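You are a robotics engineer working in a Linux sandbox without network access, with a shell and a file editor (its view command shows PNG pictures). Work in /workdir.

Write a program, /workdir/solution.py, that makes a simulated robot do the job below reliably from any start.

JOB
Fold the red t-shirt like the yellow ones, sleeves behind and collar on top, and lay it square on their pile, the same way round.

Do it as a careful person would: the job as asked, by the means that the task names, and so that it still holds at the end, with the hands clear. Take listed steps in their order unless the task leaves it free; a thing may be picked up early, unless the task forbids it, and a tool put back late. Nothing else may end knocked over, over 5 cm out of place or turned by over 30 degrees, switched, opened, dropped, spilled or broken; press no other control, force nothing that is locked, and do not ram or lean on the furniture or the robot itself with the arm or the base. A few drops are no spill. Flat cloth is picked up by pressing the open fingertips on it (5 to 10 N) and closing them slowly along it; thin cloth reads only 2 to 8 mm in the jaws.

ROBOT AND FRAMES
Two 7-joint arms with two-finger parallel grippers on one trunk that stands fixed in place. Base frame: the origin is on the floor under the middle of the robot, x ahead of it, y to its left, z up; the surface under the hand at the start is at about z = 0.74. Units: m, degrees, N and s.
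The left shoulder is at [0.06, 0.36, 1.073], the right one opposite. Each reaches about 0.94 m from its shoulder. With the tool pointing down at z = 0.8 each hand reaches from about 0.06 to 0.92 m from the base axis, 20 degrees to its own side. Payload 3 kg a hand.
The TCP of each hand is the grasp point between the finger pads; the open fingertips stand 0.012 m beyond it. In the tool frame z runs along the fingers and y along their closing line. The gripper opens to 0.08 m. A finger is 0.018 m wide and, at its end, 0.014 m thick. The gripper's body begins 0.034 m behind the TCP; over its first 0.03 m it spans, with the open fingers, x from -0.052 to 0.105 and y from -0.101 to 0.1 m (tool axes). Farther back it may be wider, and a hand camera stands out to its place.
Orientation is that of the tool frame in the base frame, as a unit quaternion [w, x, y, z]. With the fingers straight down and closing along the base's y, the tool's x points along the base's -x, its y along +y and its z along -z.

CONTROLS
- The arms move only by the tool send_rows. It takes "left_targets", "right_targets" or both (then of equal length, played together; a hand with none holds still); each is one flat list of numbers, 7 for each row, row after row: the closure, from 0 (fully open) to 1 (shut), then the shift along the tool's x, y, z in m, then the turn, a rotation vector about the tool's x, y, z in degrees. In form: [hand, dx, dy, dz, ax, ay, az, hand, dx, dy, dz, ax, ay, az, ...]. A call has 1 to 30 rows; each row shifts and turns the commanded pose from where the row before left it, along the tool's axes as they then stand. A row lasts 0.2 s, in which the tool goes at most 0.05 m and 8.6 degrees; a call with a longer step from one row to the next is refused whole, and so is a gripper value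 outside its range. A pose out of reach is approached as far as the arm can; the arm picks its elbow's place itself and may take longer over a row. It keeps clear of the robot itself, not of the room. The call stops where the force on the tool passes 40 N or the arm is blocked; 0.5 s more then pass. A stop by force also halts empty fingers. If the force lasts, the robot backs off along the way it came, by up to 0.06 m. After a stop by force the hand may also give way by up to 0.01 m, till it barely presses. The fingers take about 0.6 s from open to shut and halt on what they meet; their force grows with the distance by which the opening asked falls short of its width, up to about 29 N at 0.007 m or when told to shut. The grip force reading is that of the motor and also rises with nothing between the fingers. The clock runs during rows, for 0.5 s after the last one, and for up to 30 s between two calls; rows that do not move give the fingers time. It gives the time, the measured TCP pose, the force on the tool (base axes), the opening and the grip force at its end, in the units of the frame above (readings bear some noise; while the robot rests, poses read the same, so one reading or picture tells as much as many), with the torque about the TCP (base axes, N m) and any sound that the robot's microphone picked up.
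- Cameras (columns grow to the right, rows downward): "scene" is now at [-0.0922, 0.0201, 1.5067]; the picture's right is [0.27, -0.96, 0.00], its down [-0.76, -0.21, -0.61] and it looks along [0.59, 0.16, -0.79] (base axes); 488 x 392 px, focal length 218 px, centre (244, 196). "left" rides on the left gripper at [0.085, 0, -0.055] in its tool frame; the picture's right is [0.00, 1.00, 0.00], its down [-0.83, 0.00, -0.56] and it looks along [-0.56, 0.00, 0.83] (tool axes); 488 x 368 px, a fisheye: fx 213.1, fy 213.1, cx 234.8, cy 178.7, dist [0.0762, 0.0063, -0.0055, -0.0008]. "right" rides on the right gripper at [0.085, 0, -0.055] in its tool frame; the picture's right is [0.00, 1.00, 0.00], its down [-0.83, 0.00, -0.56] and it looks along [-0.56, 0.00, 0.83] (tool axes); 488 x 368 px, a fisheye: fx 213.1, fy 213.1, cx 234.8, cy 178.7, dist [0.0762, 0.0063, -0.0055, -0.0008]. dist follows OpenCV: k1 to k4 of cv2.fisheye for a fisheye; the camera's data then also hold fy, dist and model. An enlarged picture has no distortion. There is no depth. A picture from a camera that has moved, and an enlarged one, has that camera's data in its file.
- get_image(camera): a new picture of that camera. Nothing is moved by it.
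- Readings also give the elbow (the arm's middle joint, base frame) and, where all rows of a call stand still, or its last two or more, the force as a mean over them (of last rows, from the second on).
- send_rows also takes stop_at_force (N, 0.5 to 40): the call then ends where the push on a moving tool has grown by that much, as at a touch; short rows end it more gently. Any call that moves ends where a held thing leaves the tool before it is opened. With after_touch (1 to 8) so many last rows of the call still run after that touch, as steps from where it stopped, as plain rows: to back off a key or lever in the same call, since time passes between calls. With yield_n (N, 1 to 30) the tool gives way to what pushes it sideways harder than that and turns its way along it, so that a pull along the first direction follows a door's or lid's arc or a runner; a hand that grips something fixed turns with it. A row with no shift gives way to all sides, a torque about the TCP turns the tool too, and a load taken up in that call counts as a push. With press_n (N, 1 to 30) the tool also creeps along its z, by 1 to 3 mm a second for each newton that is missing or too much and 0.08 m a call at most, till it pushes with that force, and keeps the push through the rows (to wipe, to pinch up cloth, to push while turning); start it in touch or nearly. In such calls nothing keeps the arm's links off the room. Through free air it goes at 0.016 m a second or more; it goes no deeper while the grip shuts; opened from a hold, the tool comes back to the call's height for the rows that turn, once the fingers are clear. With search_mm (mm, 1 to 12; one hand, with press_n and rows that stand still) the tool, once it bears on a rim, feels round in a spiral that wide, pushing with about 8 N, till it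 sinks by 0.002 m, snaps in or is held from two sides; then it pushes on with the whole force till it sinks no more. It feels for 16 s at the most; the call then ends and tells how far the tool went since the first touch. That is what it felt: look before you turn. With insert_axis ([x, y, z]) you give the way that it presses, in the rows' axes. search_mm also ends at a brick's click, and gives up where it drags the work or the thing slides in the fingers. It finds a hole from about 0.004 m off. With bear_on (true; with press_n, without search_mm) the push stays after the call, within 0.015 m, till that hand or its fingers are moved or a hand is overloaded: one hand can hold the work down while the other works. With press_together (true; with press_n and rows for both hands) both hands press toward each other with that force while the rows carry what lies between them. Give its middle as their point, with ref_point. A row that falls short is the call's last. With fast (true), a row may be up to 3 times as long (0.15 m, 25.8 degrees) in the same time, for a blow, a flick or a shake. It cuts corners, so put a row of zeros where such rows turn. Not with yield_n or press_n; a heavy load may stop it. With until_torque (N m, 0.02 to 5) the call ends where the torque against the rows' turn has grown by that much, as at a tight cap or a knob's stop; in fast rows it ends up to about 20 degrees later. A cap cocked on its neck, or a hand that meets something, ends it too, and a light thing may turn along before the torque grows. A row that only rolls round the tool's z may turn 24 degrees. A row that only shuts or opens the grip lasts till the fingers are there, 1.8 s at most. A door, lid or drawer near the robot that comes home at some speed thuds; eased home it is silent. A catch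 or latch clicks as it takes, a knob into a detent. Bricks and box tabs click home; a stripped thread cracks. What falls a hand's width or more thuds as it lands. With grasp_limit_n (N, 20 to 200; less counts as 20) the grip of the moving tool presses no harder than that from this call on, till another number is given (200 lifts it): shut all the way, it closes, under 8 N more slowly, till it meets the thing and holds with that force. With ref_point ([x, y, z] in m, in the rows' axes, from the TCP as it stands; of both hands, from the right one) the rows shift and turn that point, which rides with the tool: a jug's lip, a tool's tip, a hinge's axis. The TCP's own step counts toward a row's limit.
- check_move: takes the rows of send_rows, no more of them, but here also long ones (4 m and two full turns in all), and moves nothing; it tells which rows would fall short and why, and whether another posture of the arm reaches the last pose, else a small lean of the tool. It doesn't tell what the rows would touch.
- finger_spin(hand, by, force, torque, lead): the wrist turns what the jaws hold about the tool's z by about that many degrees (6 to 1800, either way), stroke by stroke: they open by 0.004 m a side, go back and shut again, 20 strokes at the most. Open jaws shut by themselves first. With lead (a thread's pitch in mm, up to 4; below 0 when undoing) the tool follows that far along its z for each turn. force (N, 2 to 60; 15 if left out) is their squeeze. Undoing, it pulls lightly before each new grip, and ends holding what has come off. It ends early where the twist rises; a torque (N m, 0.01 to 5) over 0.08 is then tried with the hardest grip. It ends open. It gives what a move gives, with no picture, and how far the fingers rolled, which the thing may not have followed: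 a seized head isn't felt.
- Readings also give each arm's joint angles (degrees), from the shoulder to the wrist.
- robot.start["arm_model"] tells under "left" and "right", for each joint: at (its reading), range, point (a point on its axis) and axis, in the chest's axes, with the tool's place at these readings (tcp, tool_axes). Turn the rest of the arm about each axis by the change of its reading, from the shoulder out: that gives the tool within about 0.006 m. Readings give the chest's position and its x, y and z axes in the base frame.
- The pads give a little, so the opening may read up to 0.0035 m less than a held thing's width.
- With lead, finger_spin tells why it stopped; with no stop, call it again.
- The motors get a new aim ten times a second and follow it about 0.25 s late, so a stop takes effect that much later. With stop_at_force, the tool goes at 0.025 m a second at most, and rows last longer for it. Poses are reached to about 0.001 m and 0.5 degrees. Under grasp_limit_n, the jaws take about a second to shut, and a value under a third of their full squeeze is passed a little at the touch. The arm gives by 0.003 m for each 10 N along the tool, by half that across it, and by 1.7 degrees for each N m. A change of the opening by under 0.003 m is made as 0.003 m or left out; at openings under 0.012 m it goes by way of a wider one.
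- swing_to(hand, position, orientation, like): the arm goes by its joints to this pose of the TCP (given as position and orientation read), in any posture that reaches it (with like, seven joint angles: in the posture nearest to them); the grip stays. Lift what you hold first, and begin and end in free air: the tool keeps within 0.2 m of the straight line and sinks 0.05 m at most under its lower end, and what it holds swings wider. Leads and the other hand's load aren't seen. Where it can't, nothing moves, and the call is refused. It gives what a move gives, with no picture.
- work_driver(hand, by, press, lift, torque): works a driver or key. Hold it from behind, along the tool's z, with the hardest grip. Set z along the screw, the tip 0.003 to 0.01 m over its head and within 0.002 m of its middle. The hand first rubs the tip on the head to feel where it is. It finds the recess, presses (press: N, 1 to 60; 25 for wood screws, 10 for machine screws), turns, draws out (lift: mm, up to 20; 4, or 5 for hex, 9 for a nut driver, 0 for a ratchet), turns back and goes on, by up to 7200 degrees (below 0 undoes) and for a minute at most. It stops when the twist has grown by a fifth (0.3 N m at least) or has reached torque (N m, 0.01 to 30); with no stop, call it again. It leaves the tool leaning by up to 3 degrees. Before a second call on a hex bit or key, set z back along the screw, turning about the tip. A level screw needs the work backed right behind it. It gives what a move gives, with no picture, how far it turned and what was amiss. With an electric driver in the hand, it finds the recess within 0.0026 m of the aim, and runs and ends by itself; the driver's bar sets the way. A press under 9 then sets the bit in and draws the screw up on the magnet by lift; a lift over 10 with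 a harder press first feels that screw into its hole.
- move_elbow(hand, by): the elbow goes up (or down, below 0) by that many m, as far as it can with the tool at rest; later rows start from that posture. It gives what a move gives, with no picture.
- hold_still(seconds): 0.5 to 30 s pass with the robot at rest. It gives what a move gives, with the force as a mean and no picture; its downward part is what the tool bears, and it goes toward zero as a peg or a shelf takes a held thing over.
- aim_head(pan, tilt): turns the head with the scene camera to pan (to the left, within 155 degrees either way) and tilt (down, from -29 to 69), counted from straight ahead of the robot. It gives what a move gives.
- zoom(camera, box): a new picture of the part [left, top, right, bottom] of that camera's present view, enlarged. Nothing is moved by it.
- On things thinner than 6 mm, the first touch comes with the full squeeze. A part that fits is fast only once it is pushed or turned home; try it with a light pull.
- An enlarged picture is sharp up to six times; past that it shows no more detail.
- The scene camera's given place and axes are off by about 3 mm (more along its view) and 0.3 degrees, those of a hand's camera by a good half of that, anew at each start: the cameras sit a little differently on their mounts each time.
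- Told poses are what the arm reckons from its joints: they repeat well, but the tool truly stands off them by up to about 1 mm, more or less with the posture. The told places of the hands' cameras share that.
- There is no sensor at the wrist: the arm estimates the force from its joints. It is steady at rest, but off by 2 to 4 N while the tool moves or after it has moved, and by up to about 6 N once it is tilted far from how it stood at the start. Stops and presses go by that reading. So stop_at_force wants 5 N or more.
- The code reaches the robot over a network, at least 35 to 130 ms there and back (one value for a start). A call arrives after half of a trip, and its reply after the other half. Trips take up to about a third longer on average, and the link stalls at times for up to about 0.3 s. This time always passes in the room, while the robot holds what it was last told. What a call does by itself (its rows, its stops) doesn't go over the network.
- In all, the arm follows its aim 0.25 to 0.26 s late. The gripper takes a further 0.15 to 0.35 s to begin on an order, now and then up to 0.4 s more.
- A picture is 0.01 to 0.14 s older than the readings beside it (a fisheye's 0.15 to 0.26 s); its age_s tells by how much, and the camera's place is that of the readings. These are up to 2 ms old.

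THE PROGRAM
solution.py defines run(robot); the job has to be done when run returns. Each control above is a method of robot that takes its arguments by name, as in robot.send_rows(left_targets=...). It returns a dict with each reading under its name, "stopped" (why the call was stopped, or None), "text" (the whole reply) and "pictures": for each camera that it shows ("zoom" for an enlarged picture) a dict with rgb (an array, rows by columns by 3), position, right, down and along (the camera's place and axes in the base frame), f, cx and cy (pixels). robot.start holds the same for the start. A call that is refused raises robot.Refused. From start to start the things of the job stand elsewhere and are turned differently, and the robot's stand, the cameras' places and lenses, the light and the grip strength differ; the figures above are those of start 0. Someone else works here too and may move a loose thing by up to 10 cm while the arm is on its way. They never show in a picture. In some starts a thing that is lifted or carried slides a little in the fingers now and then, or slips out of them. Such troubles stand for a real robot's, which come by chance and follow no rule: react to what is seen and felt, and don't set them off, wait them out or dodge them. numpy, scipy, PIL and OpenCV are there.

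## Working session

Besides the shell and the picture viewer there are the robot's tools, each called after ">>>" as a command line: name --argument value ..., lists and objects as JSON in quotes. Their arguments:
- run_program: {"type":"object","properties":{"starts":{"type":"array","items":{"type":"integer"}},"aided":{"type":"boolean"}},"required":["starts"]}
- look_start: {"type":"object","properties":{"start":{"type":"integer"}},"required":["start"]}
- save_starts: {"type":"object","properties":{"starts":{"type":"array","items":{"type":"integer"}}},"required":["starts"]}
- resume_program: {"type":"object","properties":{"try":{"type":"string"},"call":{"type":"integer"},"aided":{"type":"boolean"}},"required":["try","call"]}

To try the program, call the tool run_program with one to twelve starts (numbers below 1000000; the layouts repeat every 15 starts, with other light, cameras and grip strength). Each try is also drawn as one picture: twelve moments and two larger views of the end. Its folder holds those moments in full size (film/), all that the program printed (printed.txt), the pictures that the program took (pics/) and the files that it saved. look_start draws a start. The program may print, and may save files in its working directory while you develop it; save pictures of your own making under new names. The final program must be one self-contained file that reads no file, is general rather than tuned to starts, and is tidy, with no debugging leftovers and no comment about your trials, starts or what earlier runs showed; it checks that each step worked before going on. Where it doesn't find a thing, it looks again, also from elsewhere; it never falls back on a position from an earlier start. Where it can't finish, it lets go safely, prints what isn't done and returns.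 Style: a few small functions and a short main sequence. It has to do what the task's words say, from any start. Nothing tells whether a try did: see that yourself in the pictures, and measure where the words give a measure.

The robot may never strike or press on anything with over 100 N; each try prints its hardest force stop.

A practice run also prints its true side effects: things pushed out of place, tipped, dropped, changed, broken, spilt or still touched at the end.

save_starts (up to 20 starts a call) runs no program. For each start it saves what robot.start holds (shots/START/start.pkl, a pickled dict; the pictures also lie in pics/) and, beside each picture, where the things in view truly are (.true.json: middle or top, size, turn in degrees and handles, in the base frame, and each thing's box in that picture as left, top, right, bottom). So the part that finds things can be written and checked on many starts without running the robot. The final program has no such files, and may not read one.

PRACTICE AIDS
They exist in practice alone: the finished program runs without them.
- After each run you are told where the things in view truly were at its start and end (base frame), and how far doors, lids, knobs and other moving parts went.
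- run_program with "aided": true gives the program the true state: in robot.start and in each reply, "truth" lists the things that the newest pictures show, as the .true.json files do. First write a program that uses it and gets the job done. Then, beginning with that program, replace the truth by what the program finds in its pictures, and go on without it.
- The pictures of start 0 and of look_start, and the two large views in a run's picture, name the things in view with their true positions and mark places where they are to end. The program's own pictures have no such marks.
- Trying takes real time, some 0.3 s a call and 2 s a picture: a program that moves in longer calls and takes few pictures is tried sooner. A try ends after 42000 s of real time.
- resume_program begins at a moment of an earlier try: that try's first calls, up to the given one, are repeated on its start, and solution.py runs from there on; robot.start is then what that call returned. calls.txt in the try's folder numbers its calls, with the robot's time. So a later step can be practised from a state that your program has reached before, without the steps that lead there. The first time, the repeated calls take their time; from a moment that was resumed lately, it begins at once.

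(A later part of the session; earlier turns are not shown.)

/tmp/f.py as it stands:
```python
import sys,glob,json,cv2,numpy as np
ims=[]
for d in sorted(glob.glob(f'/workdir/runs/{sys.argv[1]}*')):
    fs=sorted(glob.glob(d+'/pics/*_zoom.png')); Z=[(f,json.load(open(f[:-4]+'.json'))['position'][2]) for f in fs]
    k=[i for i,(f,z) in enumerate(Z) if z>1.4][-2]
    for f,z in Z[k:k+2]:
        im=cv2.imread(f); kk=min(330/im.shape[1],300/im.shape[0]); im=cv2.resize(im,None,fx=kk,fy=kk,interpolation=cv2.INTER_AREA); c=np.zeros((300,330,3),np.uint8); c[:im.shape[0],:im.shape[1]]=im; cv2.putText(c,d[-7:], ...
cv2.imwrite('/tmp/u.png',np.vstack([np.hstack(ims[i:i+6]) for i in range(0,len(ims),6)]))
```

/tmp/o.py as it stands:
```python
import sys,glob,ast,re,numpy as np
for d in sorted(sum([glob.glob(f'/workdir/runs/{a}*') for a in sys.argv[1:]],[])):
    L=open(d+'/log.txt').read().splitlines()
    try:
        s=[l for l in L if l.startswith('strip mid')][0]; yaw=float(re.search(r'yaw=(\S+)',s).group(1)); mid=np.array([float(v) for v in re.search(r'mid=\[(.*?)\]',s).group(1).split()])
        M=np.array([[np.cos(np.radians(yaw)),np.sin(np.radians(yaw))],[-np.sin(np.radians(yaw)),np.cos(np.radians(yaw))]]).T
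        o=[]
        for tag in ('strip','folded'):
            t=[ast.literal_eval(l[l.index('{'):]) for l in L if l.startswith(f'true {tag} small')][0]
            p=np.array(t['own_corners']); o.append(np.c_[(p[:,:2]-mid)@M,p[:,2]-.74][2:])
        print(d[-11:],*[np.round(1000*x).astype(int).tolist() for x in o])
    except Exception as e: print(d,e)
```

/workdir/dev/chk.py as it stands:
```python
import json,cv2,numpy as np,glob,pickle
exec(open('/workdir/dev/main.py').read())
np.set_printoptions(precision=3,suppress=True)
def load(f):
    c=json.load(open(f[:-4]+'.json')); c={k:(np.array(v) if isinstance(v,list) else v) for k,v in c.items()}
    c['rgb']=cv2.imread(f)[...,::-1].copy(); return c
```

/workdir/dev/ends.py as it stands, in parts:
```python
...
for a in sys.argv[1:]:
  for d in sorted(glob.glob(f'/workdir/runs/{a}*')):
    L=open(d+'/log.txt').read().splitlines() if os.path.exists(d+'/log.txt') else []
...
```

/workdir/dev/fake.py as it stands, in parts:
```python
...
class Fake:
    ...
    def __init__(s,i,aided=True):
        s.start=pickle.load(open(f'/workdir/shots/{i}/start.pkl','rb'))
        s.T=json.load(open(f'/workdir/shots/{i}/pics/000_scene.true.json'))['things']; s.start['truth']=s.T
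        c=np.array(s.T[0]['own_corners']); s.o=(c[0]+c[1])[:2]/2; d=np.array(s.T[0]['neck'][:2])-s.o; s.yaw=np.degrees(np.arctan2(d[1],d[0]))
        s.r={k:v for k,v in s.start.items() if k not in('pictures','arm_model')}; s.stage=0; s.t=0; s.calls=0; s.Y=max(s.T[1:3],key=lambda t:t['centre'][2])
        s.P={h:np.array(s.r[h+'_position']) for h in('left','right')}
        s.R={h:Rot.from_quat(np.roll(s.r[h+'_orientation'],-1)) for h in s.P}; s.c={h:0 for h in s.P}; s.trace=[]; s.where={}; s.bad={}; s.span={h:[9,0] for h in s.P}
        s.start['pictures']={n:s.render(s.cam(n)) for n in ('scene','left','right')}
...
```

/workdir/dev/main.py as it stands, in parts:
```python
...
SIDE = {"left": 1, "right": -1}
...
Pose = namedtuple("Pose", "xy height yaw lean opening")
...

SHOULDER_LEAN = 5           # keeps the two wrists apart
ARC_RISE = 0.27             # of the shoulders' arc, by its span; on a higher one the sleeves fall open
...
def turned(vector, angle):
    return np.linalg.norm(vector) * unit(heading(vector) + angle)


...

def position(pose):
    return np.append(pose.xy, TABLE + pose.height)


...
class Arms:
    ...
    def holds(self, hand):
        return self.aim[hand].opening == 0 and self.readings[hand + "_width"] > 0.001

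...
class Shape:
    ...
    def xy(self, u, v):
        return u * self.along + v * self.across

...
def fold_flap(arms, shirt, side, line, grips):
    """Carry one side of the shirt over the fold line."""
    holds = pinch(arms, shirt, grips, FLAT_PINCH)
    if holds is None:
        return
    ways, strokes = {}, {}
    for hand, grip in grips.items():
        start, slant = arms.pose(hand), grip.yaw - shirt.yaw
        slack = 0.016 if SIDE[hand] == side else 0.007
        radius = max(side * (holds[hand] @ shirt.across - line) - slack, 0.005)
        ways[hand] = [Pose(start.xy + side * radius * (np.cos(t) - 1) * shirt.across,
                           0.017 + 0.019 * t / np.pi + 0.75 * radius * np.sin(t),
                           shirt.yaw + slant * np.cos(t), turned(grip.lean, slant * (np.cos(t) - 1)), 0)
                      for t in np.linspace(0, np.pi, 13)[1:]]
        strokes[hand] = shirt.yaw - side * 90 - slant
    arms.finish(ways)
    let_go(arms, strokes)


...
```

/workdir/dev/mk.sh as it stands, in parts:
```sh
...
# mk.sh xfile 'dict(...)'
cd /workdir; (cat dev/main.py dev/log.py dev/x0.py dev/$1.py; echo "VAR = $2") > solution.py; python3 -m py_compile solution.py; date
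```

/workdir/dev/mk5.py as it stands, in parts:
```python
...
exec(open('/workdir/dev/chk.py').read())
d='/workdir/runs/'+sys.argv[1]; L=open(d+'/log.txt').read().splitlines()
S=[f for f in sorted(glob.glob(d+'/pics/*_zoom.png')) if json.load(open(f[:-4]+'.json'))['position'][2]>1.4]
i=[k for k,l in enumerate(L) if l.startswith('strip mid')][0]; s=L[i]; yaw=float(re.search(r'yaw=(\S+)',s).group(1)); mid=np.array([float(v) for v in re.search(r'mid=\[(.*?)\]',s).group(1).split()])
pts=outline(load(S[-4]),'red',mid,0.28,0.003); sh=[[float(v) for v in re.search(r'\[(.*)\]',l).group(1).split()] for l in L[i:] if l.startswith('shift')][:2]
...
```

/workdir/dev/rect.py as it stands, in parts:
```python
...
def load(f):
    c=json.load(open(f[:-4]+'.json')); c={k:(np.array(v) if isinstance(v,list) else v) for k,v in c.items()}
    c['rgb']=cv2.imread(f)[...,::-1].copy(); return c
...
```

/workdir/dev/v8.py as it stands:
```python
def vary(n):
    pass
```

View /tmp/u.png

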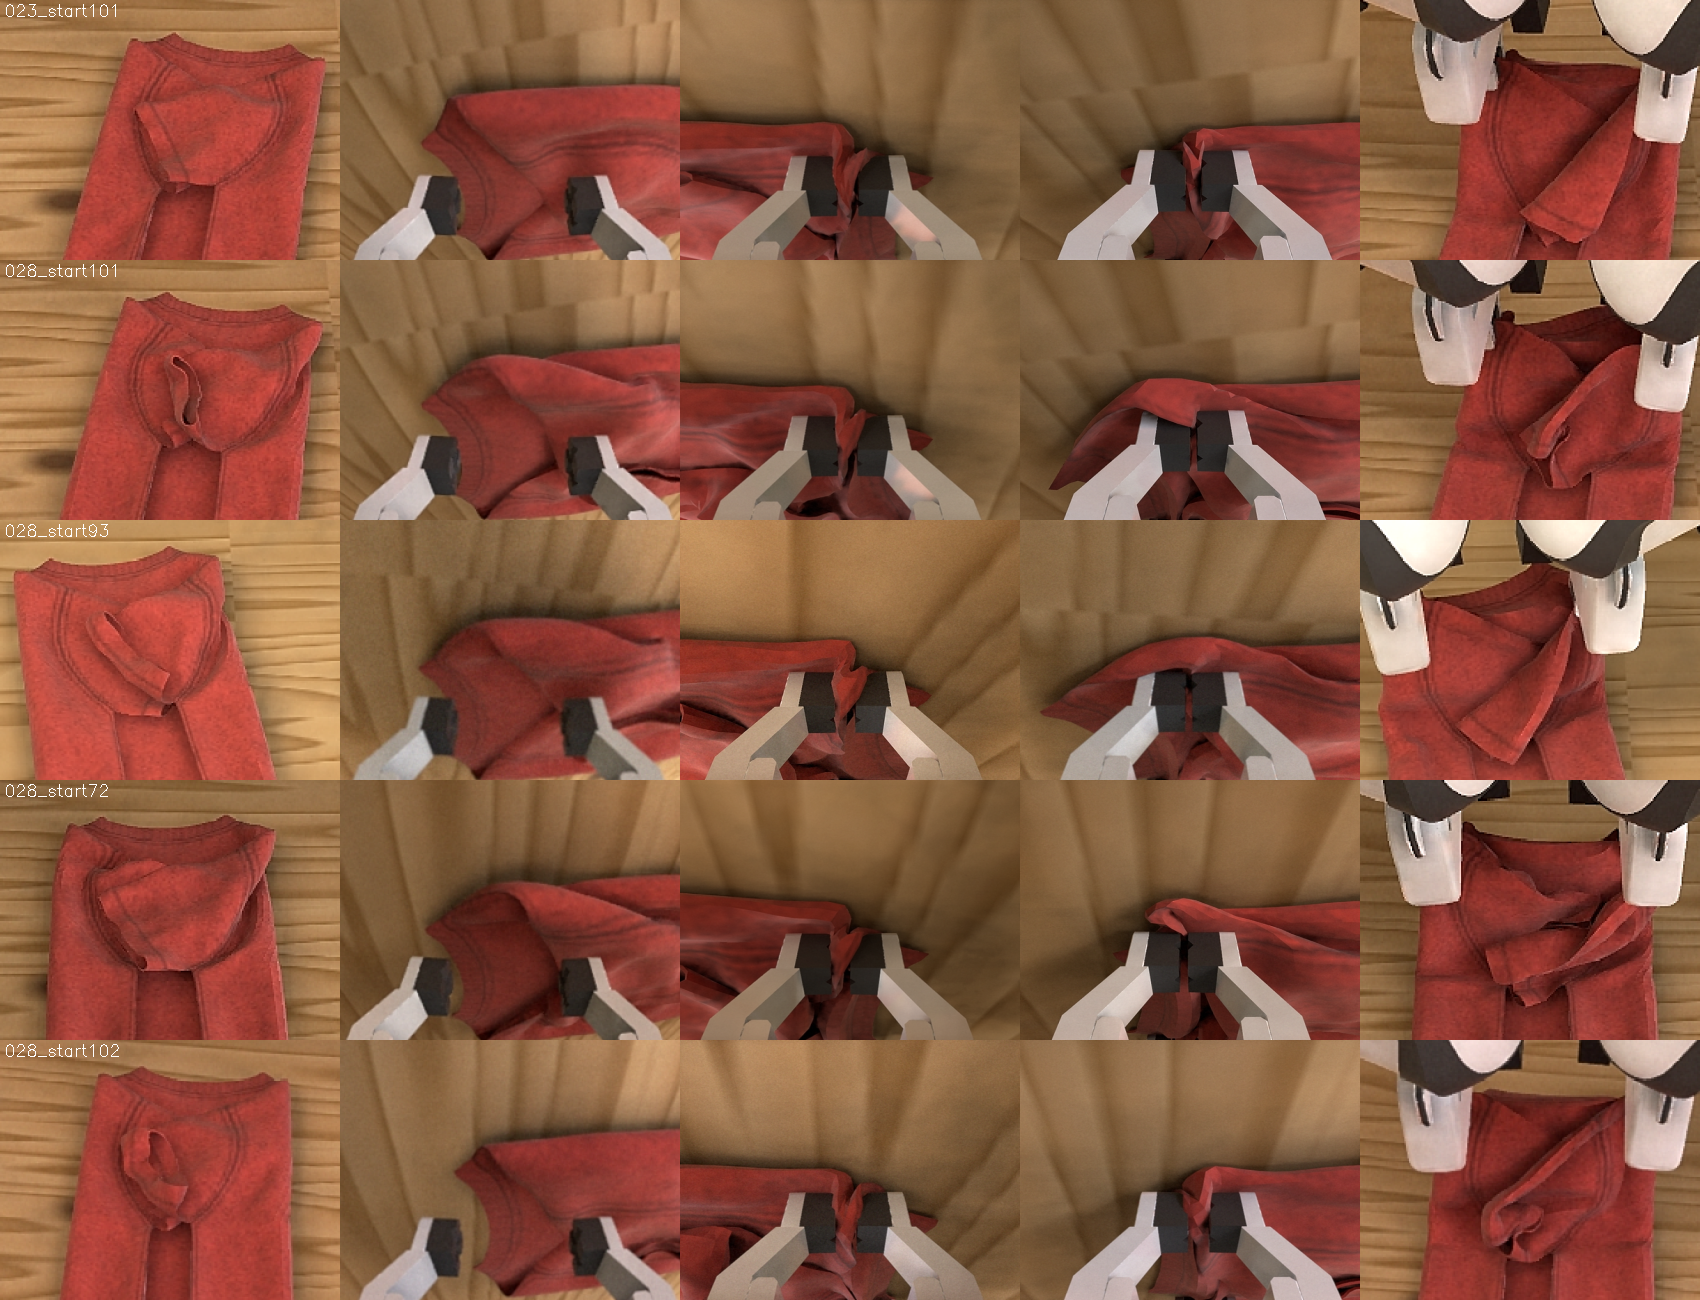

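```bash
cd /workdir; cat > /tmp/r.py <<'E'
import sys,glob,ast,re,json,cv2,numpy as np
R=[]
for d in sorted(sum([glob.glob(f'/workdir/runs/{a}*') for a in sys.argv[1:]],[])):
    L=open(d+'/log.txt').read().splitlines()
    k=[k for k,l in enumerate(L) if l.startswith('strip mid')][0]; s=L[k]; yaw=float(re.search(r'yaw=(\S+)',s).group(1)); mid=np.array([float(v) for v in re.search(r'mid=\[(.*?)\]',s).group(1).split()])
    M=np.array([[np.cos(np.radians(yaw)),np.sin(np.radians(yaw))],[-np.sin(np.radians(yaw)),np.cos(np.radians(yaw))]]).T
    t=[ast.literal_eval(l[l.index('{'):]) for l in L if l.startswith(f'true strip small')][0]; p=np.array(t['own_corners']); o=np.round(1000*np.c_[(p[:,:2]-mid)@M,p[:,2]-.74][2:]).astype(int).tolist()
    i=[k for k,l in enumerate(L) if l.startswith('pinch (0.006, 0.044')][-1]; w=float(re.findall(r"\((\d+\.\d), (\d+),",L[i])[1][0])
    fl=[l for l in L[:k] if l.startswith('pinch')][-1]; j=L.index(fl)
    R.append((w,d,f"{d[-12:]} w {w} yaw {yaw} x {mid[0]:.2f} y {mid[1]:.2f} W {re.search(r'W=(.....)',s).group(1)} tips {o} top {1000*(t['top_z']-.74):.0f} flap {fl[32:62]} dt {float(L[j+2].split()[0][1:])-float(L[j+1].split()[0][1:]):.1f}"))
R.sort(); ims=[]
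for w,d,s in R:
    print(s); fs=sorted(glob.glob(d+'/pics/*_zoom.png')); J=[json.load(open(f[:-4]+'.json'))['position'][2] for f in fs]; k=[i for i,z in enumerate(J) if z<0.9][0]
    im=cv2.imread(fs[k-1]); h,W=im.shape[:2]; im=cv2.resize(np.clip(im[int(.07*h):int(.47*h),W//2-int(.27*h):W//2+int(.3*h)]*1.4,0,255).astype(np.uint8),(230,160),interpolation=cv2.INTER_AREA); cv2.putText(im,f'{w} {d[-12:]}',(4,14),0,0.45,(255,255,255),1); ims.append(im)
cv2.imwrite('/tmp/u.png',np.vstack([np.hstack(ims[i:i+6]) for i in range(0,len(ims)//6*6,6)]))
E
python3 /tmp/r.py 023 027 028
```

```text
028_start111 w 0.0 yaw 8.0 x 0.54 y 0.04 W 0.193 tips [[137, -27, 14], [136, 33, 23]] top 44 flap 'right': (3.6, 30, [7.0, -4.0] dt 6.8
/028_start93 w 2.0 yaw 8.5 x 0.49 y 0.03 W 0.183 tips [[119, -61, 12], [130, 23, 27]] top 39 flap 'right': (3.3, 33, [7.0, -3.0] dt 7.0
028_start101 w 2.2 yaw -8.9 x 0.49 y 0.04 W 0.185 tips [[132, -40, 14], [127, 29, 25]] top 44 flap 'right': (3.8, 21, [6.0, -5.0] dt 2.5
027_start114 w 2.3 yaw 1.1 x 0.52 y -0.09 W 0.189 tips [[118, -57, 7], [119, 44, 18]] top 28 flap 'right': (4.0, 22, [7.0, -4.0] dt 2.5
/028_start97 w 2.3 yaw 23.1 x 0.53 y -0.04 W 0.192 tips [[116, -56, 9], [122, 47, 22]] top 26 flap 'right': (3.5, 35, [8.0, -1.0] dt 7.0
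028_start108 w 2.4 yaw 8.1 x 0.49 y 0.02 W 0.186 tips [[111, -58, 14], [131, 28, 24]] top 42 flap 'right': (3.5, 27, [7.0, -3.0] dt 6.9
028_start114 w 2.5 yaw 0.9 x 0.52 y -0.09 W 0.186 tips [[119, -60, 8], [124, 46, 18]] top 26 flap 'right': (3.6, 33, [7.0, -4.0] dt 6.8
/028_start72 w 2.6 yaw 2.1 x 0.59 y 0.06 W 0.185 tips [[136, -39, 12], [121, 38, 19]] top 34 flap 'right': (3.8, 24, [-10.0, 6.0 dt 3.2
/023_start93 w 3.0 yaw 9.0 x 0.49 y 0.03 W 0.188 tips [[131, -37, 15], [122, 42, 18]] top 34 flap 'right': (4.3, 12, [7.0, -3.0] dt 2.5
027_start117 w 3.0 yaw 2.4 x 0.59 y 0.05 W 0.183 tips [[114, -62, 8], [112, 50, 17]] top 27 flap 'right': (3.9, 21, [-9.0, 5.0] dt 2.6
027_start110 w 3.4 yaw 5.3 x 0.51 y -0.03 W 0.187 tips [[118, -52, 11], [130, 26, 25]] top 38 flap 'right': (4.1, 19, [7.0, -4.0] dt 2.5
027_start112 w 3.5 yaw 22.3 x 0.53 y -0.03 W 0.186 tips [[140, -31, 15], [126, 53, 25]] top 39 flap 'right': (3.5, 27, [8.0, -1.0] dt 2.3
/023_start95 w 3.6 yaw 5.1 x 0.51 y -0.03 W 0.187 tips [[118, -53, 10], [122, 45, 19]] top 29 flap 'right': (3.3, 41, [7.0, -4.0] dt 2.5
027_start113 w 3.7 yaw 6.5 x 0.49 y -0.01 W 0.190 tips [[121, -51, 8], [129, 34, 23]] top 42 flap 'right': (3.7, 23, [7.0, -4.0] dt 2.9
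027_start109 w 4.2 yaw -10.8 x 0.51 y 0.01 W 0.182 tips [[115, -58, 13], [133, 33, 24]] top 37 flap 'right': (3.4, 32, [6.0, -5.0] dt 6.9
023_start120 w 4.3 yaw 6.9 x 0.52 y 0.09 W 0.186 tips [[129, -38, 15], [122, 35, 28]] top 42 flap 'right': (3.8, 23, [5.0, -3.0] dt 2.6
023_start119 w 4.4 yaw -1.7 x 0.51 y 0.04 W 0.188 tips [[130, -34, 13], [113, 39, 19]] top 26 flap 'right': (4.4, 16, [7.0, -4.0] dt 2.3
028_start112 w 4.6 yaw 23.5 x 0.53 y -0.03 W 0.186 tips [[124, -57, 6], [121, 51, 16]] top 25 flap 'right': (3.8, 17, [8.0, -1.0] dt 2.5
023_start101 w 4.8 yaw -9.7 x 0.49 y 0.04 W 0.184 tips [[129, -36, 18], [124, 51, 17]] top 31 flap 'right': (3.5, 33, [6.0, -5.0] dt 3.1
027_start116 w 4.8 yaw -9.2 x 0.49 y 0.04 W 0.189 tips [[135, -32, 12], [119, 29, 30]] top 37 flap 'right': (3.5, 29, [6.0, -5.0] dt 6.9
/028_start75 w 4.8 yaw 6.6 x 0.53 y 0.09 W 0.186 tips [[128, -34, 16], [116, 47, 19]] top 32 flap 'right': (3.4, 36, [3.0, -1.0] dt 6.9
023_start105 w 5.1 yaw 7.0 x 0.52 y 0.08 W 0.187 tips [[119, -46, 11], [121, 49, 17]] top 24 flap 'right': (4.3, 13, [7.0, -4.0] dt 2.9
027_start108 w 5.5 yaw 6.5 x 0.49 y 0.02 W 0.186 tips [[125, -40, 14], [129, 27, 22]] top 47 flap 'right': (3.7, 26, [7.0, -3.0] dt 2.5
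023_start134 w 5.7 yaw -2.0 x 0.51 y 0.03 W 0.190 tips [[129, -22, 15], [119, 34, 23]] top 38 flap 'right': (3.6, 29, [7.0, -4.0] dt 7.5
023_start102 w 6.0 yaw 1.5 x 0.59 y 0.07 W 0.178 tips [[122, -37, 18], [119, 25, 32]] top 45 flap 'right': (3.2, 29, [-16.0, 9.0 dt 2.9
027_start111 w 6.0 yaw 6.7 x 0.55 y 0.04 W 0.189 tips [[121, -51, 9], [125, 51, 16]] top 29 flap 'right': (3.6, 23, [7.0, -4.0] dt 6.9
023_start149 w 6.2 yaw -1.7 x 0.50 y 0.04 W 0.185 tips [[121, -59, 12], [126, 42, 16]] top 25 flap 'right': (3.9, 20, [7.0, -5.0] dt 2.5
028_start118 w 6.2 yaw -2.3 x 0.47 y -0.09 W 0.187 tips [[127, -32, 15], [120, 25, 22]] top 40 flap 'right': (3.6, 26, [7.0, -5.0] dt 2.6
028_start102 w 6.4 yaw 2.1 x 0.59 y 0.07 W 0.177 tips [[123, -45, 15], [116, 33, 33]] top 46 flap 'right': (3.6, 12, [-16.0, 9.0 dt 7.0
/028_start66 w 6.4 yaw 6.7 x 0.56 y 0.04 W 0.191 tips [[104, -54, 8], [106, 47, 18]] top 26 flap 'right': (4.3, 16, [5.0, -3.0] dt 6.9
023_start100 w 6.6 yaw -2.0 x 0.53 y -0.00 W 0.184 tips [[118, -63, 7], [111, 48, 18]] top 25 flap 'right': (3.6, 28, [7.0, -5.0] dt 2.9
/023_start99 w 7.0 yaw -0.8 x 0.52 y -0.10 W 0.184 tips [[115, -59, 8], [122, 56, 17]] top 29 flap 'right': (3.8, 23, [7.0, -4.0] dt 7.5
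027_start106 w 7.2 yaw -7.9 x 0.48 y 0.03 W 0.185 tips [[131, -30, 15], [121, 36, 26]] top 46 flap 'right': (4.0, 19, [6.0, -5.0] dt 7.0
/023_start91 w 7.5 yaw -7.6 x 0.47 y 0.03 W 0.186 tips [[124, -62, 7], [121, 50, 16]] top 24 flap 'right': (4.0, 20, [6.0, -5.0] dt 2.6
027_start107 w 7.6 yaw 1.0 x 0.54 y -0.06 W 0.185 tips [[134, -29, 14], [118, 54, 17]] top 32 flap 'right': (3.9, 18, [7.0, -4.0] dt 2.4
027_start115 w 8.8 yaw -2.2 x 0.53 y 0.00 W 0.188 tips [[105, -55, 10], [104, 55, 18]] top 23 flap 'right': (3.4, 35, [7.0, -5.0] dt 7.6
```

View /tmp/u.png

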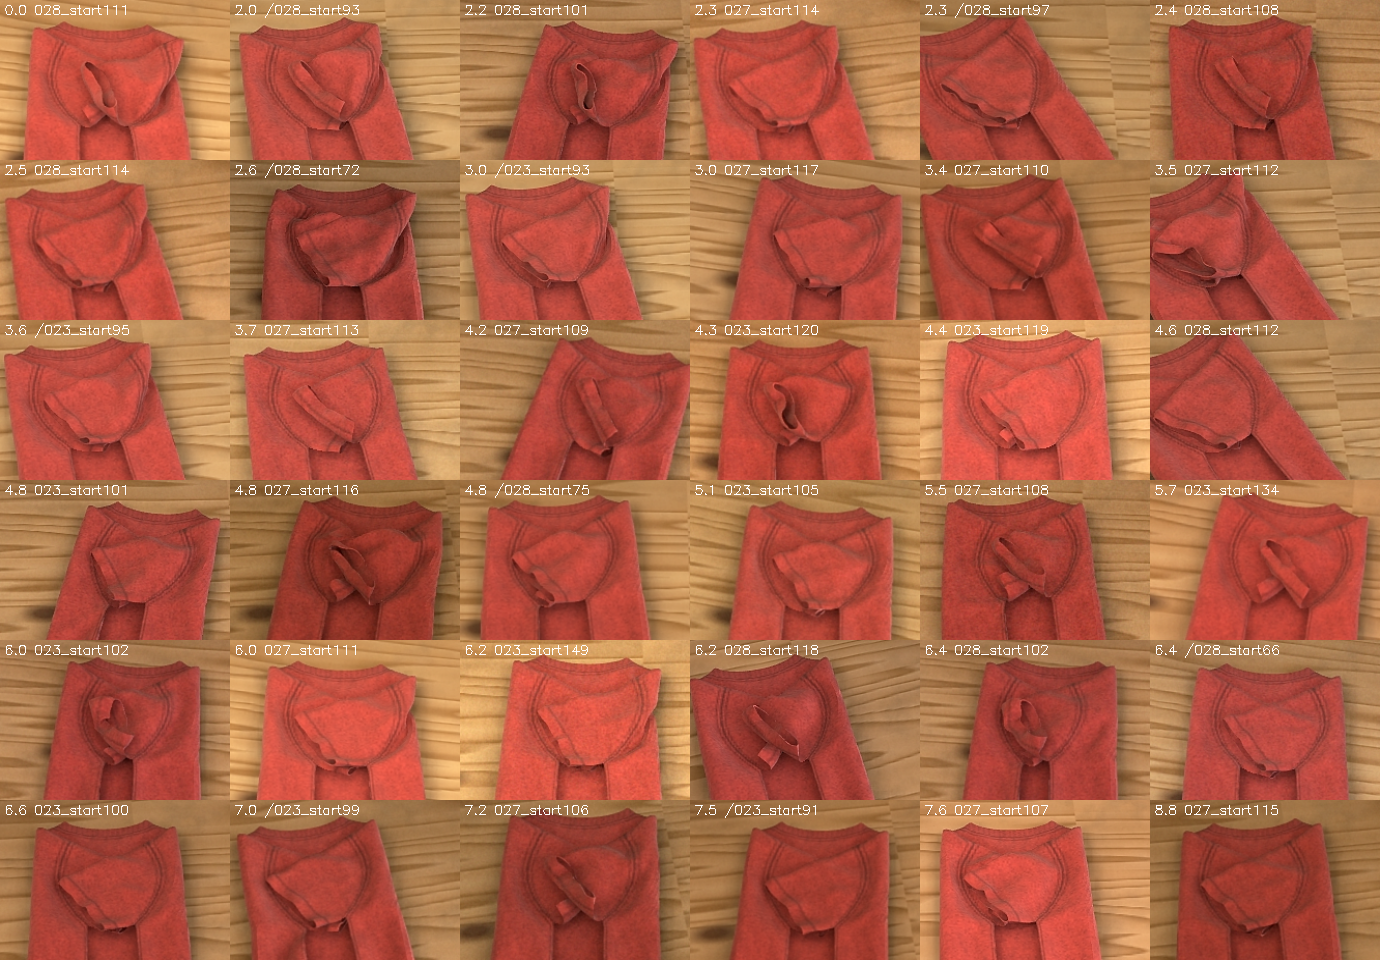

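```bash
cd /workdir; python3 - <<'E'
s=open('dev/main.py').read()
old=s[s.index("        slack = 0.016 if SIDE[hand] == side else 0.007"):s.index("        strokes[hand] =")]
new='''        slack, pull = SLEEVE_LANDING if SIDE[hand] == side else HEM_LANDING
        radius = max(side * (holds[hand] @ shirt.across - line) - slack, 0.005)
        chord = shirt.xy(-pull, -2 * side * radius)
        ways[hand] = [Pose(start.xy + chord * (1 - np.cos(t)) / 2,
                           0.017 + 0.019 * t / np.pi + 0.75 * radius * np.sin(t),
                           shirt.yaw + slant * np.cos(t), turned(grip.lean, slant * (np.cos(t) - 1)), 0)
                      for t in np.linspace(0, np.pi, 13)[1:]]
'''
s=s.replace(old,new)
s=s.replace("SHOULDER_LEAN = 5 ","SLEEVE_LANDING = (0.016, 0.012)\nHEM_LANDING = (0.007, 0)\nSHOULDER_LEAN = 5 ")
open('dev/main.py','w').write(s)
E
cat dev/main.py dev/log.py dev/v8.py > solution.py; python3 dev/fake.py 0 7
```

```text
== 0 time 119 calls 87 stage 4 0X-gap:0.14 1X-gap:0.12 2X-gap:0.14 2r-open:0.78 3r-open:0.78 end off [-0.007 -0.01 ] 2.6
== 7 time 119 calls 87 stage 4 1X-gap:0.08 2X-gap:0.09 2r-open:0.77 end off [ 0.    -0.012] 2.8
```

>>> run_program --starts '[72,93,95,97,101,108,110,111,112,113,114,117]' --aided true

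```text
start 72: the program ran to its end; ended at 151 s after 93 calls; force stops 0; side effects: none; picture: runs/029_start72/film.png
truly, at the start (base frame, m): small red t-shirt middle [0.599, 0.054, 0.742], its own corners (two of the hem, then the upper outer ends) [[0.374, -0.12, 0.742], [0.362, 0.213, 0.742], [0.705, 0.311, 0.743], [0.722, -0.194, 0.743]], the middle of its top edge [0.802, 0.062, 0.742], 100% lying open; folded yellow t-shirt middle [0.431, -0.437, 0.771], turned -79.0 degrees; folded yellow t-shirt middle [0.442, -0.425, 0.75], turned -81.0 degrees
truly, at the end (base frame, m): small red t-shirt middle [0.417, -0.442, 0.794], its own corners (two of the hem, then the upper outer ends) [[0.504, -0.416, 0.791], [0.484, -0.428, 0.791], [0.44, -0.393, 0.797], [0.456, -0.457, 0.79]], the middle of its top edge [0.531, -0.415, 0.783], 27% lying open; folded yellow t-shirt middle [0.431, -0.437, 0.771], turned -79.0 degrees; folded yellow t-shirt middle [0.442, -0.425, 0.75], turned -81.0 degrees

start 93: the program ran to its end; ended at 134 s after 87 calls; force stops 0; side effects: none; picture: runs/029_start93/film.png
truly, at the start (base frame, m): small red t-shirt middle [0.502, 0.029, 0.742], its own corners (two of the hem, then the upper outer ends) [[0.297, -0.17, 0.742], [0.249, 0.16, 0.742], [0.579, 0.296, 0.743], [0.653, -0.204, 0.743]], the middle of its top edge [0.703, 0.059, 0.742], 100% lying open; folded yellow t-shirt middle [0.522, -0.341, 0.771], turned -80.0 degrees; folded yellow t-shirt middle [0.532, -0.329, 0.75], turned -82.0 degrees
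truly, at the end (base frame, m): small red t-shirt middle [0.514, -0.344, 0.793], its own corners (two of the hem, then the upper outer ends) [[0.598, -0.311, 0.791], [0.603, -0.373, 0.79], [0.539, -0.299, 0.798], [0.546, -0.371, 0.791]], the middle of its top edge [0.628, -0.326, 0.783], 29% lying open; folded yellow t-shirt middle [0.522, -0.341, 0.771], turned -80.0 degrees; folded yellow t-shirt middle [0.532, -0.329, 0.75], turned -82.0 degrees
truly, parts that move: small spray bottle trigger turns from 0 (shut) to 20 (open) degrees: -0 at the start, -0 to -0 on the way, -0 at the end

start 95: the program ran to its end; ended at 146 s after 87 calls; force stops 0; side effects: none; picture: runs/029_start95/film.png
truly, at the start (base frame, m): small red t-shirt middle [0.526, -0.022, 0.742], its own corners (two of the hem, then the upper outer ends) [[0.31, -0.209, 0.742], [0.281, 0.123, 0.742], [0.618, 0.239, 0.743], [0.663, -0.263, 0.743]], the middle of its top edge [0.728, -0.004, 0.742], 100% lying open; folded yellow t-shirt middle [0.569, -0.475, 0.771], turned -80.0 degrees; folded yellow t-shirt middle [0.58, -0.463, 0.75], turned -83.0 degrees
truly, at the end (base frame, m): small red t-shirt middle [0.555, -0.471, 0.793], its own corners (two of the hem, then the upper outer ends) [[0.636, -0.428, 0.791], [0.631, -0.481, 0.792], [0.569, -0.43, 0.796], [0.589, -0.504, 0.798]], the middle of its top edge [0.665, -0.439, 0.783], 29% lying open; folded yellow t-shirt middle [0.569, -0.475, 0.771], turned -80.0 degrees; folded yellow t-shirt middle [0.58, -0.463, 0.75], turned -83.0 degrees
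truly, parts that move: small spray bottle trigger turns from 0 (shut) to 20 (open) degrees: -0 at the start, -0 to -0 on the way, -0 at the end

start 97: the program ran to its end; ended at 144 s after 87 calls; force stops 0; side effects: none; picture: runs/029_start97/film.png
truly, at the start (base frame, m): small red t-shirt middle [0.547, -0.022, 0.742], its own corners (two of the hem, then the upper outer ends) [[0.4, -0.267, 0.742], [0.268, 0.038, 0.742], [0.552, 0.255, 0.743], [0.752, -0.208, 0.743]], the middle of its top edge [0.733, 0.058, 0.742], 100% lying open; folded yellow t-shirt middle [0.44, -0.491, 0.771], turned -66.0 degrees; folded yellow t-shirt middle [0.447, -0.485, 0.75], turned -68.0 degrees
truly, at the end (base frame, m): small red t-shirt middle [0.429, -0.496, 0.793], its own corners (two of the hem, then the upper outer ends) [[0.512, -0.438, 0.791], [0.522, -0.482, 0.792], [0.417, -0.442, 0.796], [0.469, -0.529, 0.793]], the middle of its top edge [0.534, -0.454, 0.789], 28% lying open; folded yellow t-shirt middle [0.44, -0.491, 0.771], turned -66.0 degrees; folded yellow t-shirt middle [0.447, -0.485, 0.75], turned -68.0 degrees

start 101: the program ran to its end; ended at 137 s after 87 calls; force stops 0; side effects: none; picture: runs/029_start101/film.png
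truly, at the start (base frame, m): small red t-shirt middle [0.506, 0.029, 0.742], its own corners (two of the hem, then the upper outer ends) [[0.253, -0.102, 0.742], [0.301, 0.228, 0.742], [0.657, 0.262, 0.743], [0.583, -0.237, 0.743]], the middle of its top edge [0.707, -0.001, 0.742], 100% lying open; folded yellow t-shirt middle [0.439, -0.442, 0.771], turned -121.0 degrees; folded yellow t-shirt middle [0.447, -0.44, 0.75], turned -124.0 degrees
truly, at the end (base frame, m): small red t-shirt middle [0.423, -0.43, 0.794], its own corners (two of the hem, then the upper outer ends) [[0.51, -0.453, 0.791], [0.468, -0.507, 0.79], [0.472, -0.412, 0.797], [0.437, -0.484, 0.789]], the middle of its top edge [0.527, -0.484, 0.783], 28% lying open; folded yellow t-shirt middle [0.439, -0.443, 0.771], turned -121.0 degrees; folded yellow t-shirt middle [0.447, -0.44, 0.75], turned -124.0 degrees
truly, parts that move: small spray bottle trigger turns from 0 (shut) to 20 (open) degrees: -0 at the start, -0 to -0 on the way, -0 at the end

start 108: the program ran to its end; ended at 134 s after 87 calls; force stops 0; side effects: none; picture: runs/029_start108/film.png
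truly, at the start (base frame, m): small red t-shirt middle [0.502, 0.029, 0.742], its own corners (two of the hem, then the upper outer ends) [[0.297, -0.17, 0.742], [0.249, 0.16, 0.742], [0.579, 0.296, 0.743], [0.653, -0.204, 0.743]], the middle of its top edge [0.703, 0.059, 0.742], 100% lying open; folded yellow t-shirt middle [0.522, -0.341, 0.771], turned -80.0 degrees; folded yellow t-shirt middle [0.532, -0.329, 0.75], turned -82.0 degrees
truly, at the end (base frame, m): small red t-shirt middle [0.508, -0.338, 0.794], its own corners (two of the hem, then the upper outer ends) [[0.583, -0.294, 0.79], [0.596, -0.351, 0.793], [0.534, -0.29, 0.795], [0.541, -0.343, 0.786]], the middle of its top edge [0.619, -0.309, 0.783], 28% lying open; folded yellow t-shirt middle [0.522, -0.341, 0.771], turned -80.0 degrees; folded yellow t-shirt middle [0.532, -0.329, 0.75], turned -82.0 degrees
truly, parts that move: small spray bottle trigger turns from 0 (shut) to 20 (open) degrees: -0 at the start, -0 to -0 on the way, -0 at the end

start 110: the program ran to its end; ended at 151 s after 87 calls; force stops 0; side effects: none; picture: runs/029_start110/film.png
truly, at the start (base frame, m): small red t-shirt middle [0.526, -0.022, 0.742], its own corners (two of the hem, then the upper outer ends) [[0.31, -0.209, 0.742], [0.281, 0.123, 0.742], [0.618, 0.239, 0.743], [0.663, -0.263, 0.743]], the middle of its top edge [0.728, -0.004, 0.742], 100% lying open; folded yellow t-shirt middle [0.569, -0.475, 0.771], turned -80.0 degrees; folded yellow t-shirt middle [0.58, -0.463, 0.75], turned -83.0 degrees
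truly, at the end (base frame, m): small red t-shirt middle [0.558, -0.477, 0.794], its own corners (two of the hem, then the upper outer ends) [[0.637, -0.44, 0.791], [0.635, -0.475, 0.793], [0.582, -0.432, 0.796], [0.585, -0.503, 0.789]], the middle of its top edge [0.673, -0.452, 0.783], 28% lying open; folded yellow t-shirt middle [0.569, -0.475, 0.771], turned -80.0 degrees; folded yellow t-shirt middle [0.58, -0.463, 0.75], turned -83.0 degrees
truly, parts that move: small spray bottle trigger turns from 0 (shut) to 20 (open) degrees: -0 at the start, -0 to -0 on the way, -0 at the end

start 111: the program ran to its end; ended at 141 s after 87 calls; force stops 0; side effects: none; picture: runs/029_start111/film.png
truly, at the start (base frame, m): small red t-shirt middle [0.565, 0.046, 0.742], its own corners (two of the hem, then the upper outer ends) [[0.357, -0.149, 0.742], [0.314, 0.182, 0.742], [0.647, 0.311, 0.743], [0.711, -0.19, 0.743]], the middle of its top edge [0.766, 0.072, 0.742], 100% lying open; folded yellow t-shirt middle [0.403, -0.434, 0.771], turned -78.0 degrees; folded yellow t-shirt middle [0.413, -0.422, 0.75], turned -80.0 degrees
truly, at the end (base frame, m): small red t-shirt middle [0.387, -0.441, 0.794], its own corners (two of the hem, then the upper outer ends) [[0.466, -0.401, 0.791], [0.471, -0.459, 0.795], [0.395, -0.38, 0.797], [0.429, -0.474, 0.797]], the middle of its top edge [0.505, -0.416, 0.783], 29% lying open; folded yellow t-shirt middle [0.403, -0.434, 0.771], turned -78.0 degrees; folded yellow t-shirt middle [0.413, -0.422, 0.75], turned -80.0 degrees; small spray bottle trigger middle [0.915, -0.631, 0.92], turned to -0.0 degrees (shut 0.0, open 20.0)
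truly, parts that move: small spray bottle trigger turns from 0 (shut) to 20 (open) degrees: -0 at the start, -0 to -0 on the way, -0 at the end

start 112: the program ran to its end; ended at 142 s after 92 calls; force stops 0; side effects: none; picture: runs/029_start112/film.png
truly, at the start (base frame, m): small red t-shirt middle [0.547, -0.022, 0.742], its own corners (two of the hem, then the upper outer ends) [[0.4, -0.267, 0.742], [0.268, 0.038, 0.742], [0.552, 0.255, 0.743], [0.752, -0.209, 0.743]], the middle of its top edge [0.733, 0.058, 0.742], 100% lying open; folded yellow t-shirt middle [0.439, -0.491, 0.771], turned -66.0 degrees; folded yellow t-shirt middle [0.447, -0.485, 0.75], turned -68.0 degrees
truly, at the end (base frame, m): small red t-shirt middle [0.426, -0.495, 0.794], its own corners (two of the hem, then the upper outer ends) [[0.49, -0.439, 0.792], [0.518, -0.498, 0.793], [0.437, -0.447, 0.795], [0.474, -0.484, 0.786]], the middle of its top edge [0.534, -0.449, 0.783], 29% lying open; folded yellow t-shirt middle [0.439, -0.491, 0.771], turned -66.0 degrees; folded yellow t-shirt middle [0.447, -0.485, 0.75], turned -68.0 degrees

start 113: the program ran to its end; ended at 130 s after 86 calls; force stops 0; side effects: none; picture: runs/029_start113/film.png
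truly, at the start (base frame, m): small red t-shirt middle [0.505, 0.008, 0.742], its own corners (two of the hem, then the upper outer ends) [[0.294, -0.184, 0.742], [0.256, 0.147, 0.742], [0.591, 0.271, 0.743], [0.648, -0.23, 0.743]], the middle of its top edge [0.707, 0.031, 0.742], 100% lying open; folded yellow t-shirt middle [0.409, -0.464, 0.771], turned -65.0 degrees; folded yellow t-shirt middle [0.416, -0.459, 0.75], turned -67.0 degrees
truly, at the end (base frame, m): small red t-shirt middle [0.398, -0.472, 0.794], its own corners (two of the hem, then the upper outer ends) [[0.465, -0.403, 0.791], [0.472, -0.464, 0.794], [0.406, -0.429, 0.8], [0.435, -0.481, 0.787]], the middle of its top edge [0.5, -0.416, 0.783], 29% lying open; folded yellow t-shirt middle [0.409, -0.465, 0.771], turned -65.0 degrees; folded yellow t-shirt middle [0.416, -0.459, 0.75], turned -67.0 degrees

start 114: the program ran to its end; ended at 133 s after 86 calls; force stops 0; side effects: none; picture: runs/029_start114/film.png
truly, at the start (base frame, m): small red t-shirt middle [0.536, -0.095, 0.742], its own corners (two of the hem, then the upper outer ends) [[0.307, -0.265, 0.742], [0.302, 0.068, 0.742], [0.647, 0.159, 0.743], [0.655, -0.345, 0.743]], the middle of its top edge [0.739, -0.092, 0.742], 100% lying open; folded yellow t-shirt middle [0.455, -0.49, 0.771], turned -66.0 degrees; folded yellow t-shirt middle [0.462, -0.483, 0.75], turned -68.0 degrees
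truly, at the end (base frame, m): small red t-shirt middle [0.445, -0.502, 0.793], its own corners (two of the hem, then the upper outer ends) [[0.515, -0.431, 0.791], [0.521, -0.485, 0.791], [0.459, -0.461, 0.793], [0.48, -0.522, 0.795]], the middle of its top edge [0.549, -0.449, 0.783], 29% lying open; folded yellow t-shirt middle [0.455, -0.49, 0.771], turned -66.0 degrees; folded yellow t-shirt middle [0.462, -0.483, 0.75], turned -68.0 degrees

start 117: the program ran to its end; ended at 156 s after 93 calls; force stops 0; side effects: none; picture: runs/029_start117/film.png
truly, at the start (base frame, m): small red t-shirt middle [0.599, 0.054, 0.742], its own corners (two of the hem, then the upper outer ends) [[0.374, -0.12, 0.742], [0.362, 0.213, 0.742], [0.705, 0.311, 0.743], [0.722, -0.194, 0.743]], the middle of its top edge [0.802, 0.062, 0.742], 100% lying open; folded yellow t-shirt middle [0.431, -0.437, 0.771], turned -79.0 degrees; folded yellow t-shirt middle [0.442, -0.425, 0.75], turned -81.0 degrees
truly, at the end (base frame, m): small red t-shirt middle [0.42, -0.444, 0.794], its own corners (two of the hem, then the upper outer ends) [[0.501, -0.417, 0.79], [0.499, -0.445, 0.787], [0.452, -0.398, 0.797], [0.431, -0.482, 0.79]], the middle of its top edge [0.534, -0.424, 0.783], 27% lying open; folded yellow t-shirt middle [0.431, -0.438, 0.771], turned -79.0 degrees; folded yellow t-shirt middle [0.442, -0.425, 0.75], turned -81.0 degrees
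```

```bash
cd /workdir; cat runs/029*/printed.txt; python3 /tmp/r.py 029 | cut -c1-105; cp /tmp/u.png /tmp/a.png; python3 /tmp/o.py 029 | awk '{print $1,$(NF-2),$(NF-1),$NF}' > /tmp/w.txt; python3 dev/ends.py 029 | cut -c12- | paste /tmp/w.txt - ; python3 /tmp/f.py 029; cat > /tmp/c.py <<'E'
import cv2,numpy as np
a,u,s=[cv2.imread(f'/tmp/{x}.png') for x in 'aus']
u=np.vstack([np.hstack([u[r*300:r*300+300,330+660*c:660+660*c] for r in rr for c in range(3)]) for rr in ((0,1),(2,3))])
s=np.vstack([np.hstack([s[(k//4)*400:(k//4)*400+400,(k%4)*400+35:(k%4)*400+365] for k in range(j,j+6)]) for j in (0,6)])
cv2.imwrite('/tmp/c.png',np.vstack([cv2.resize(x,(1560,int(x.shape[0]*1560/x.shape[1])),interpolation=cv2.INTER_AREA) for x in (a,u,s)]))
E
python3 /tmp/c.py
```

```text
029_start112 w 0.0 yaw 21.9 x 0.53 y -0.03 W 0.187 tips [[126, -34, 16], [121, 52, 16]] top 33 flap 'righ
029_start108 w 3.7 yaw 7.7 x 0.49 y 0.03 W 0.194 tips [[122, -31, 11], [106, 50, 19]] top 27 flap 'right'
/029_start95 w 4.3 yaw 4.1 x 0.51 y -0.02 W 0.195 tips [[120, -31, 16], [117, 40, 23]] top 42 flap 'right
029_start101 w 4.5 yaw -8.9 x 0.49 y 0.04 W 0.190 tips [[121, -39, 13], [100, 46, 20]] top 30 flap 'right
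029_start117 w 4.5 yaw 1.1 x 0.59 y 0.05 W 0.187 tips [[117, -39, 13], [105, 41, 22]] top 37 flap 'right'
029_start111 w 5.6 yaw 6.3 x 0.54 y 0.04 W 0.190 tips [[107, -51, 11], [115, 57, 17]] top 26 flap 'right'
/029_start93 w 5.6 yaw 8.8 x 0.48 y 0.03 W 0.188 tips [[125, -34, 18], [118, 30, 36]] top 44 flap 'right'
029_start110 w 6.1 yaw 4.9 x 0.51 y -0.02 W 0.187 tips [[121, -33, 14], [105, 55, 18]] top 36 flap 'right
/029_start97 w 6.2 yaw 22.2 x 0.53 y -0.03 W 0.191 tips [[107, -56, 10], [110, 53, 16]] top 28 flap 'righ
029_start114 w 8.0 yaw 0.9 x 0.52 y -0.09 W 0.199 tips [[126, -27, 16], [105, 38, 20]] top 29 flap 'right
029_start113 w 8.1 yaw 6.4 x 0.49 y -0.00 W 0.192 tips [[125, -24, 15], [114, 43, 22]] top 37 flap 'right
/029_start72 w 8.4 yaw 1.2 x 0.59 y 0.06 W 0.186 tips [[118, -42, 15], [107, 45, 15]] top 42 flap 'right'
29_start101 [-42, 27, 6]]	 edges fold/collar/right/left [-13 -10  -1  11] size [233. 201.] yaw 2.3
29_start108 [-36, 7, 5]]	 edges fold/collar/right/left [-10   1  -5  16] size [240. 210.] yaw 6.4
29_start110 [-55, 33, 8]]	 edges fold/collar/right/left [-2 -1 -7  1] size [230. 197.] yaw 2.4
29_start111 [-88, 35, 14]]	 edges fold/collar/right/left [ -8  -4 -11   2] size [233. 202.] yaw 0.6
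29_start112 [-90, -4, 5]]	 edges fold/collar/right/left [-5 -3 -3  8] size [231. 201.] yaw 1.8
29_start113 [-23, 24, 5]]	 edges fold/collar/right/left [-3  1 -9  1] size [233. 198.] yaw 2.6
29_start114 [-58, 27, 16]]	 edges fold/collar/right/left [ -2   1 -20   3] size [232. 211.] yaw 1.9
29_start117 [-108, 40, 9]]	 edges fold/collar/right/left [-2  1 -5  2] size [232. 195.] yaw -2.4
029_start72 [-132, 5, 8]]	 edges fold/collar/right/left [-4 -4 -9 -1] size [230. 197.] yaw 2.6
029_start93 [-32, 29, 9]]	 edges fold/collar/right/left [ 1 -1 -7  2] size [227. 198.] yaw -1.5
029_start95 [-36, 30, 16]]	 edges fold/collar/right/left [-2  0 -9 17] size [232. 214.] yaw 5.3
029_start97 [-50, 47, 12]]	 edges fold/collar/right/left [-1 -2 -6  6] size [228. 201.] yaw 0.0
```

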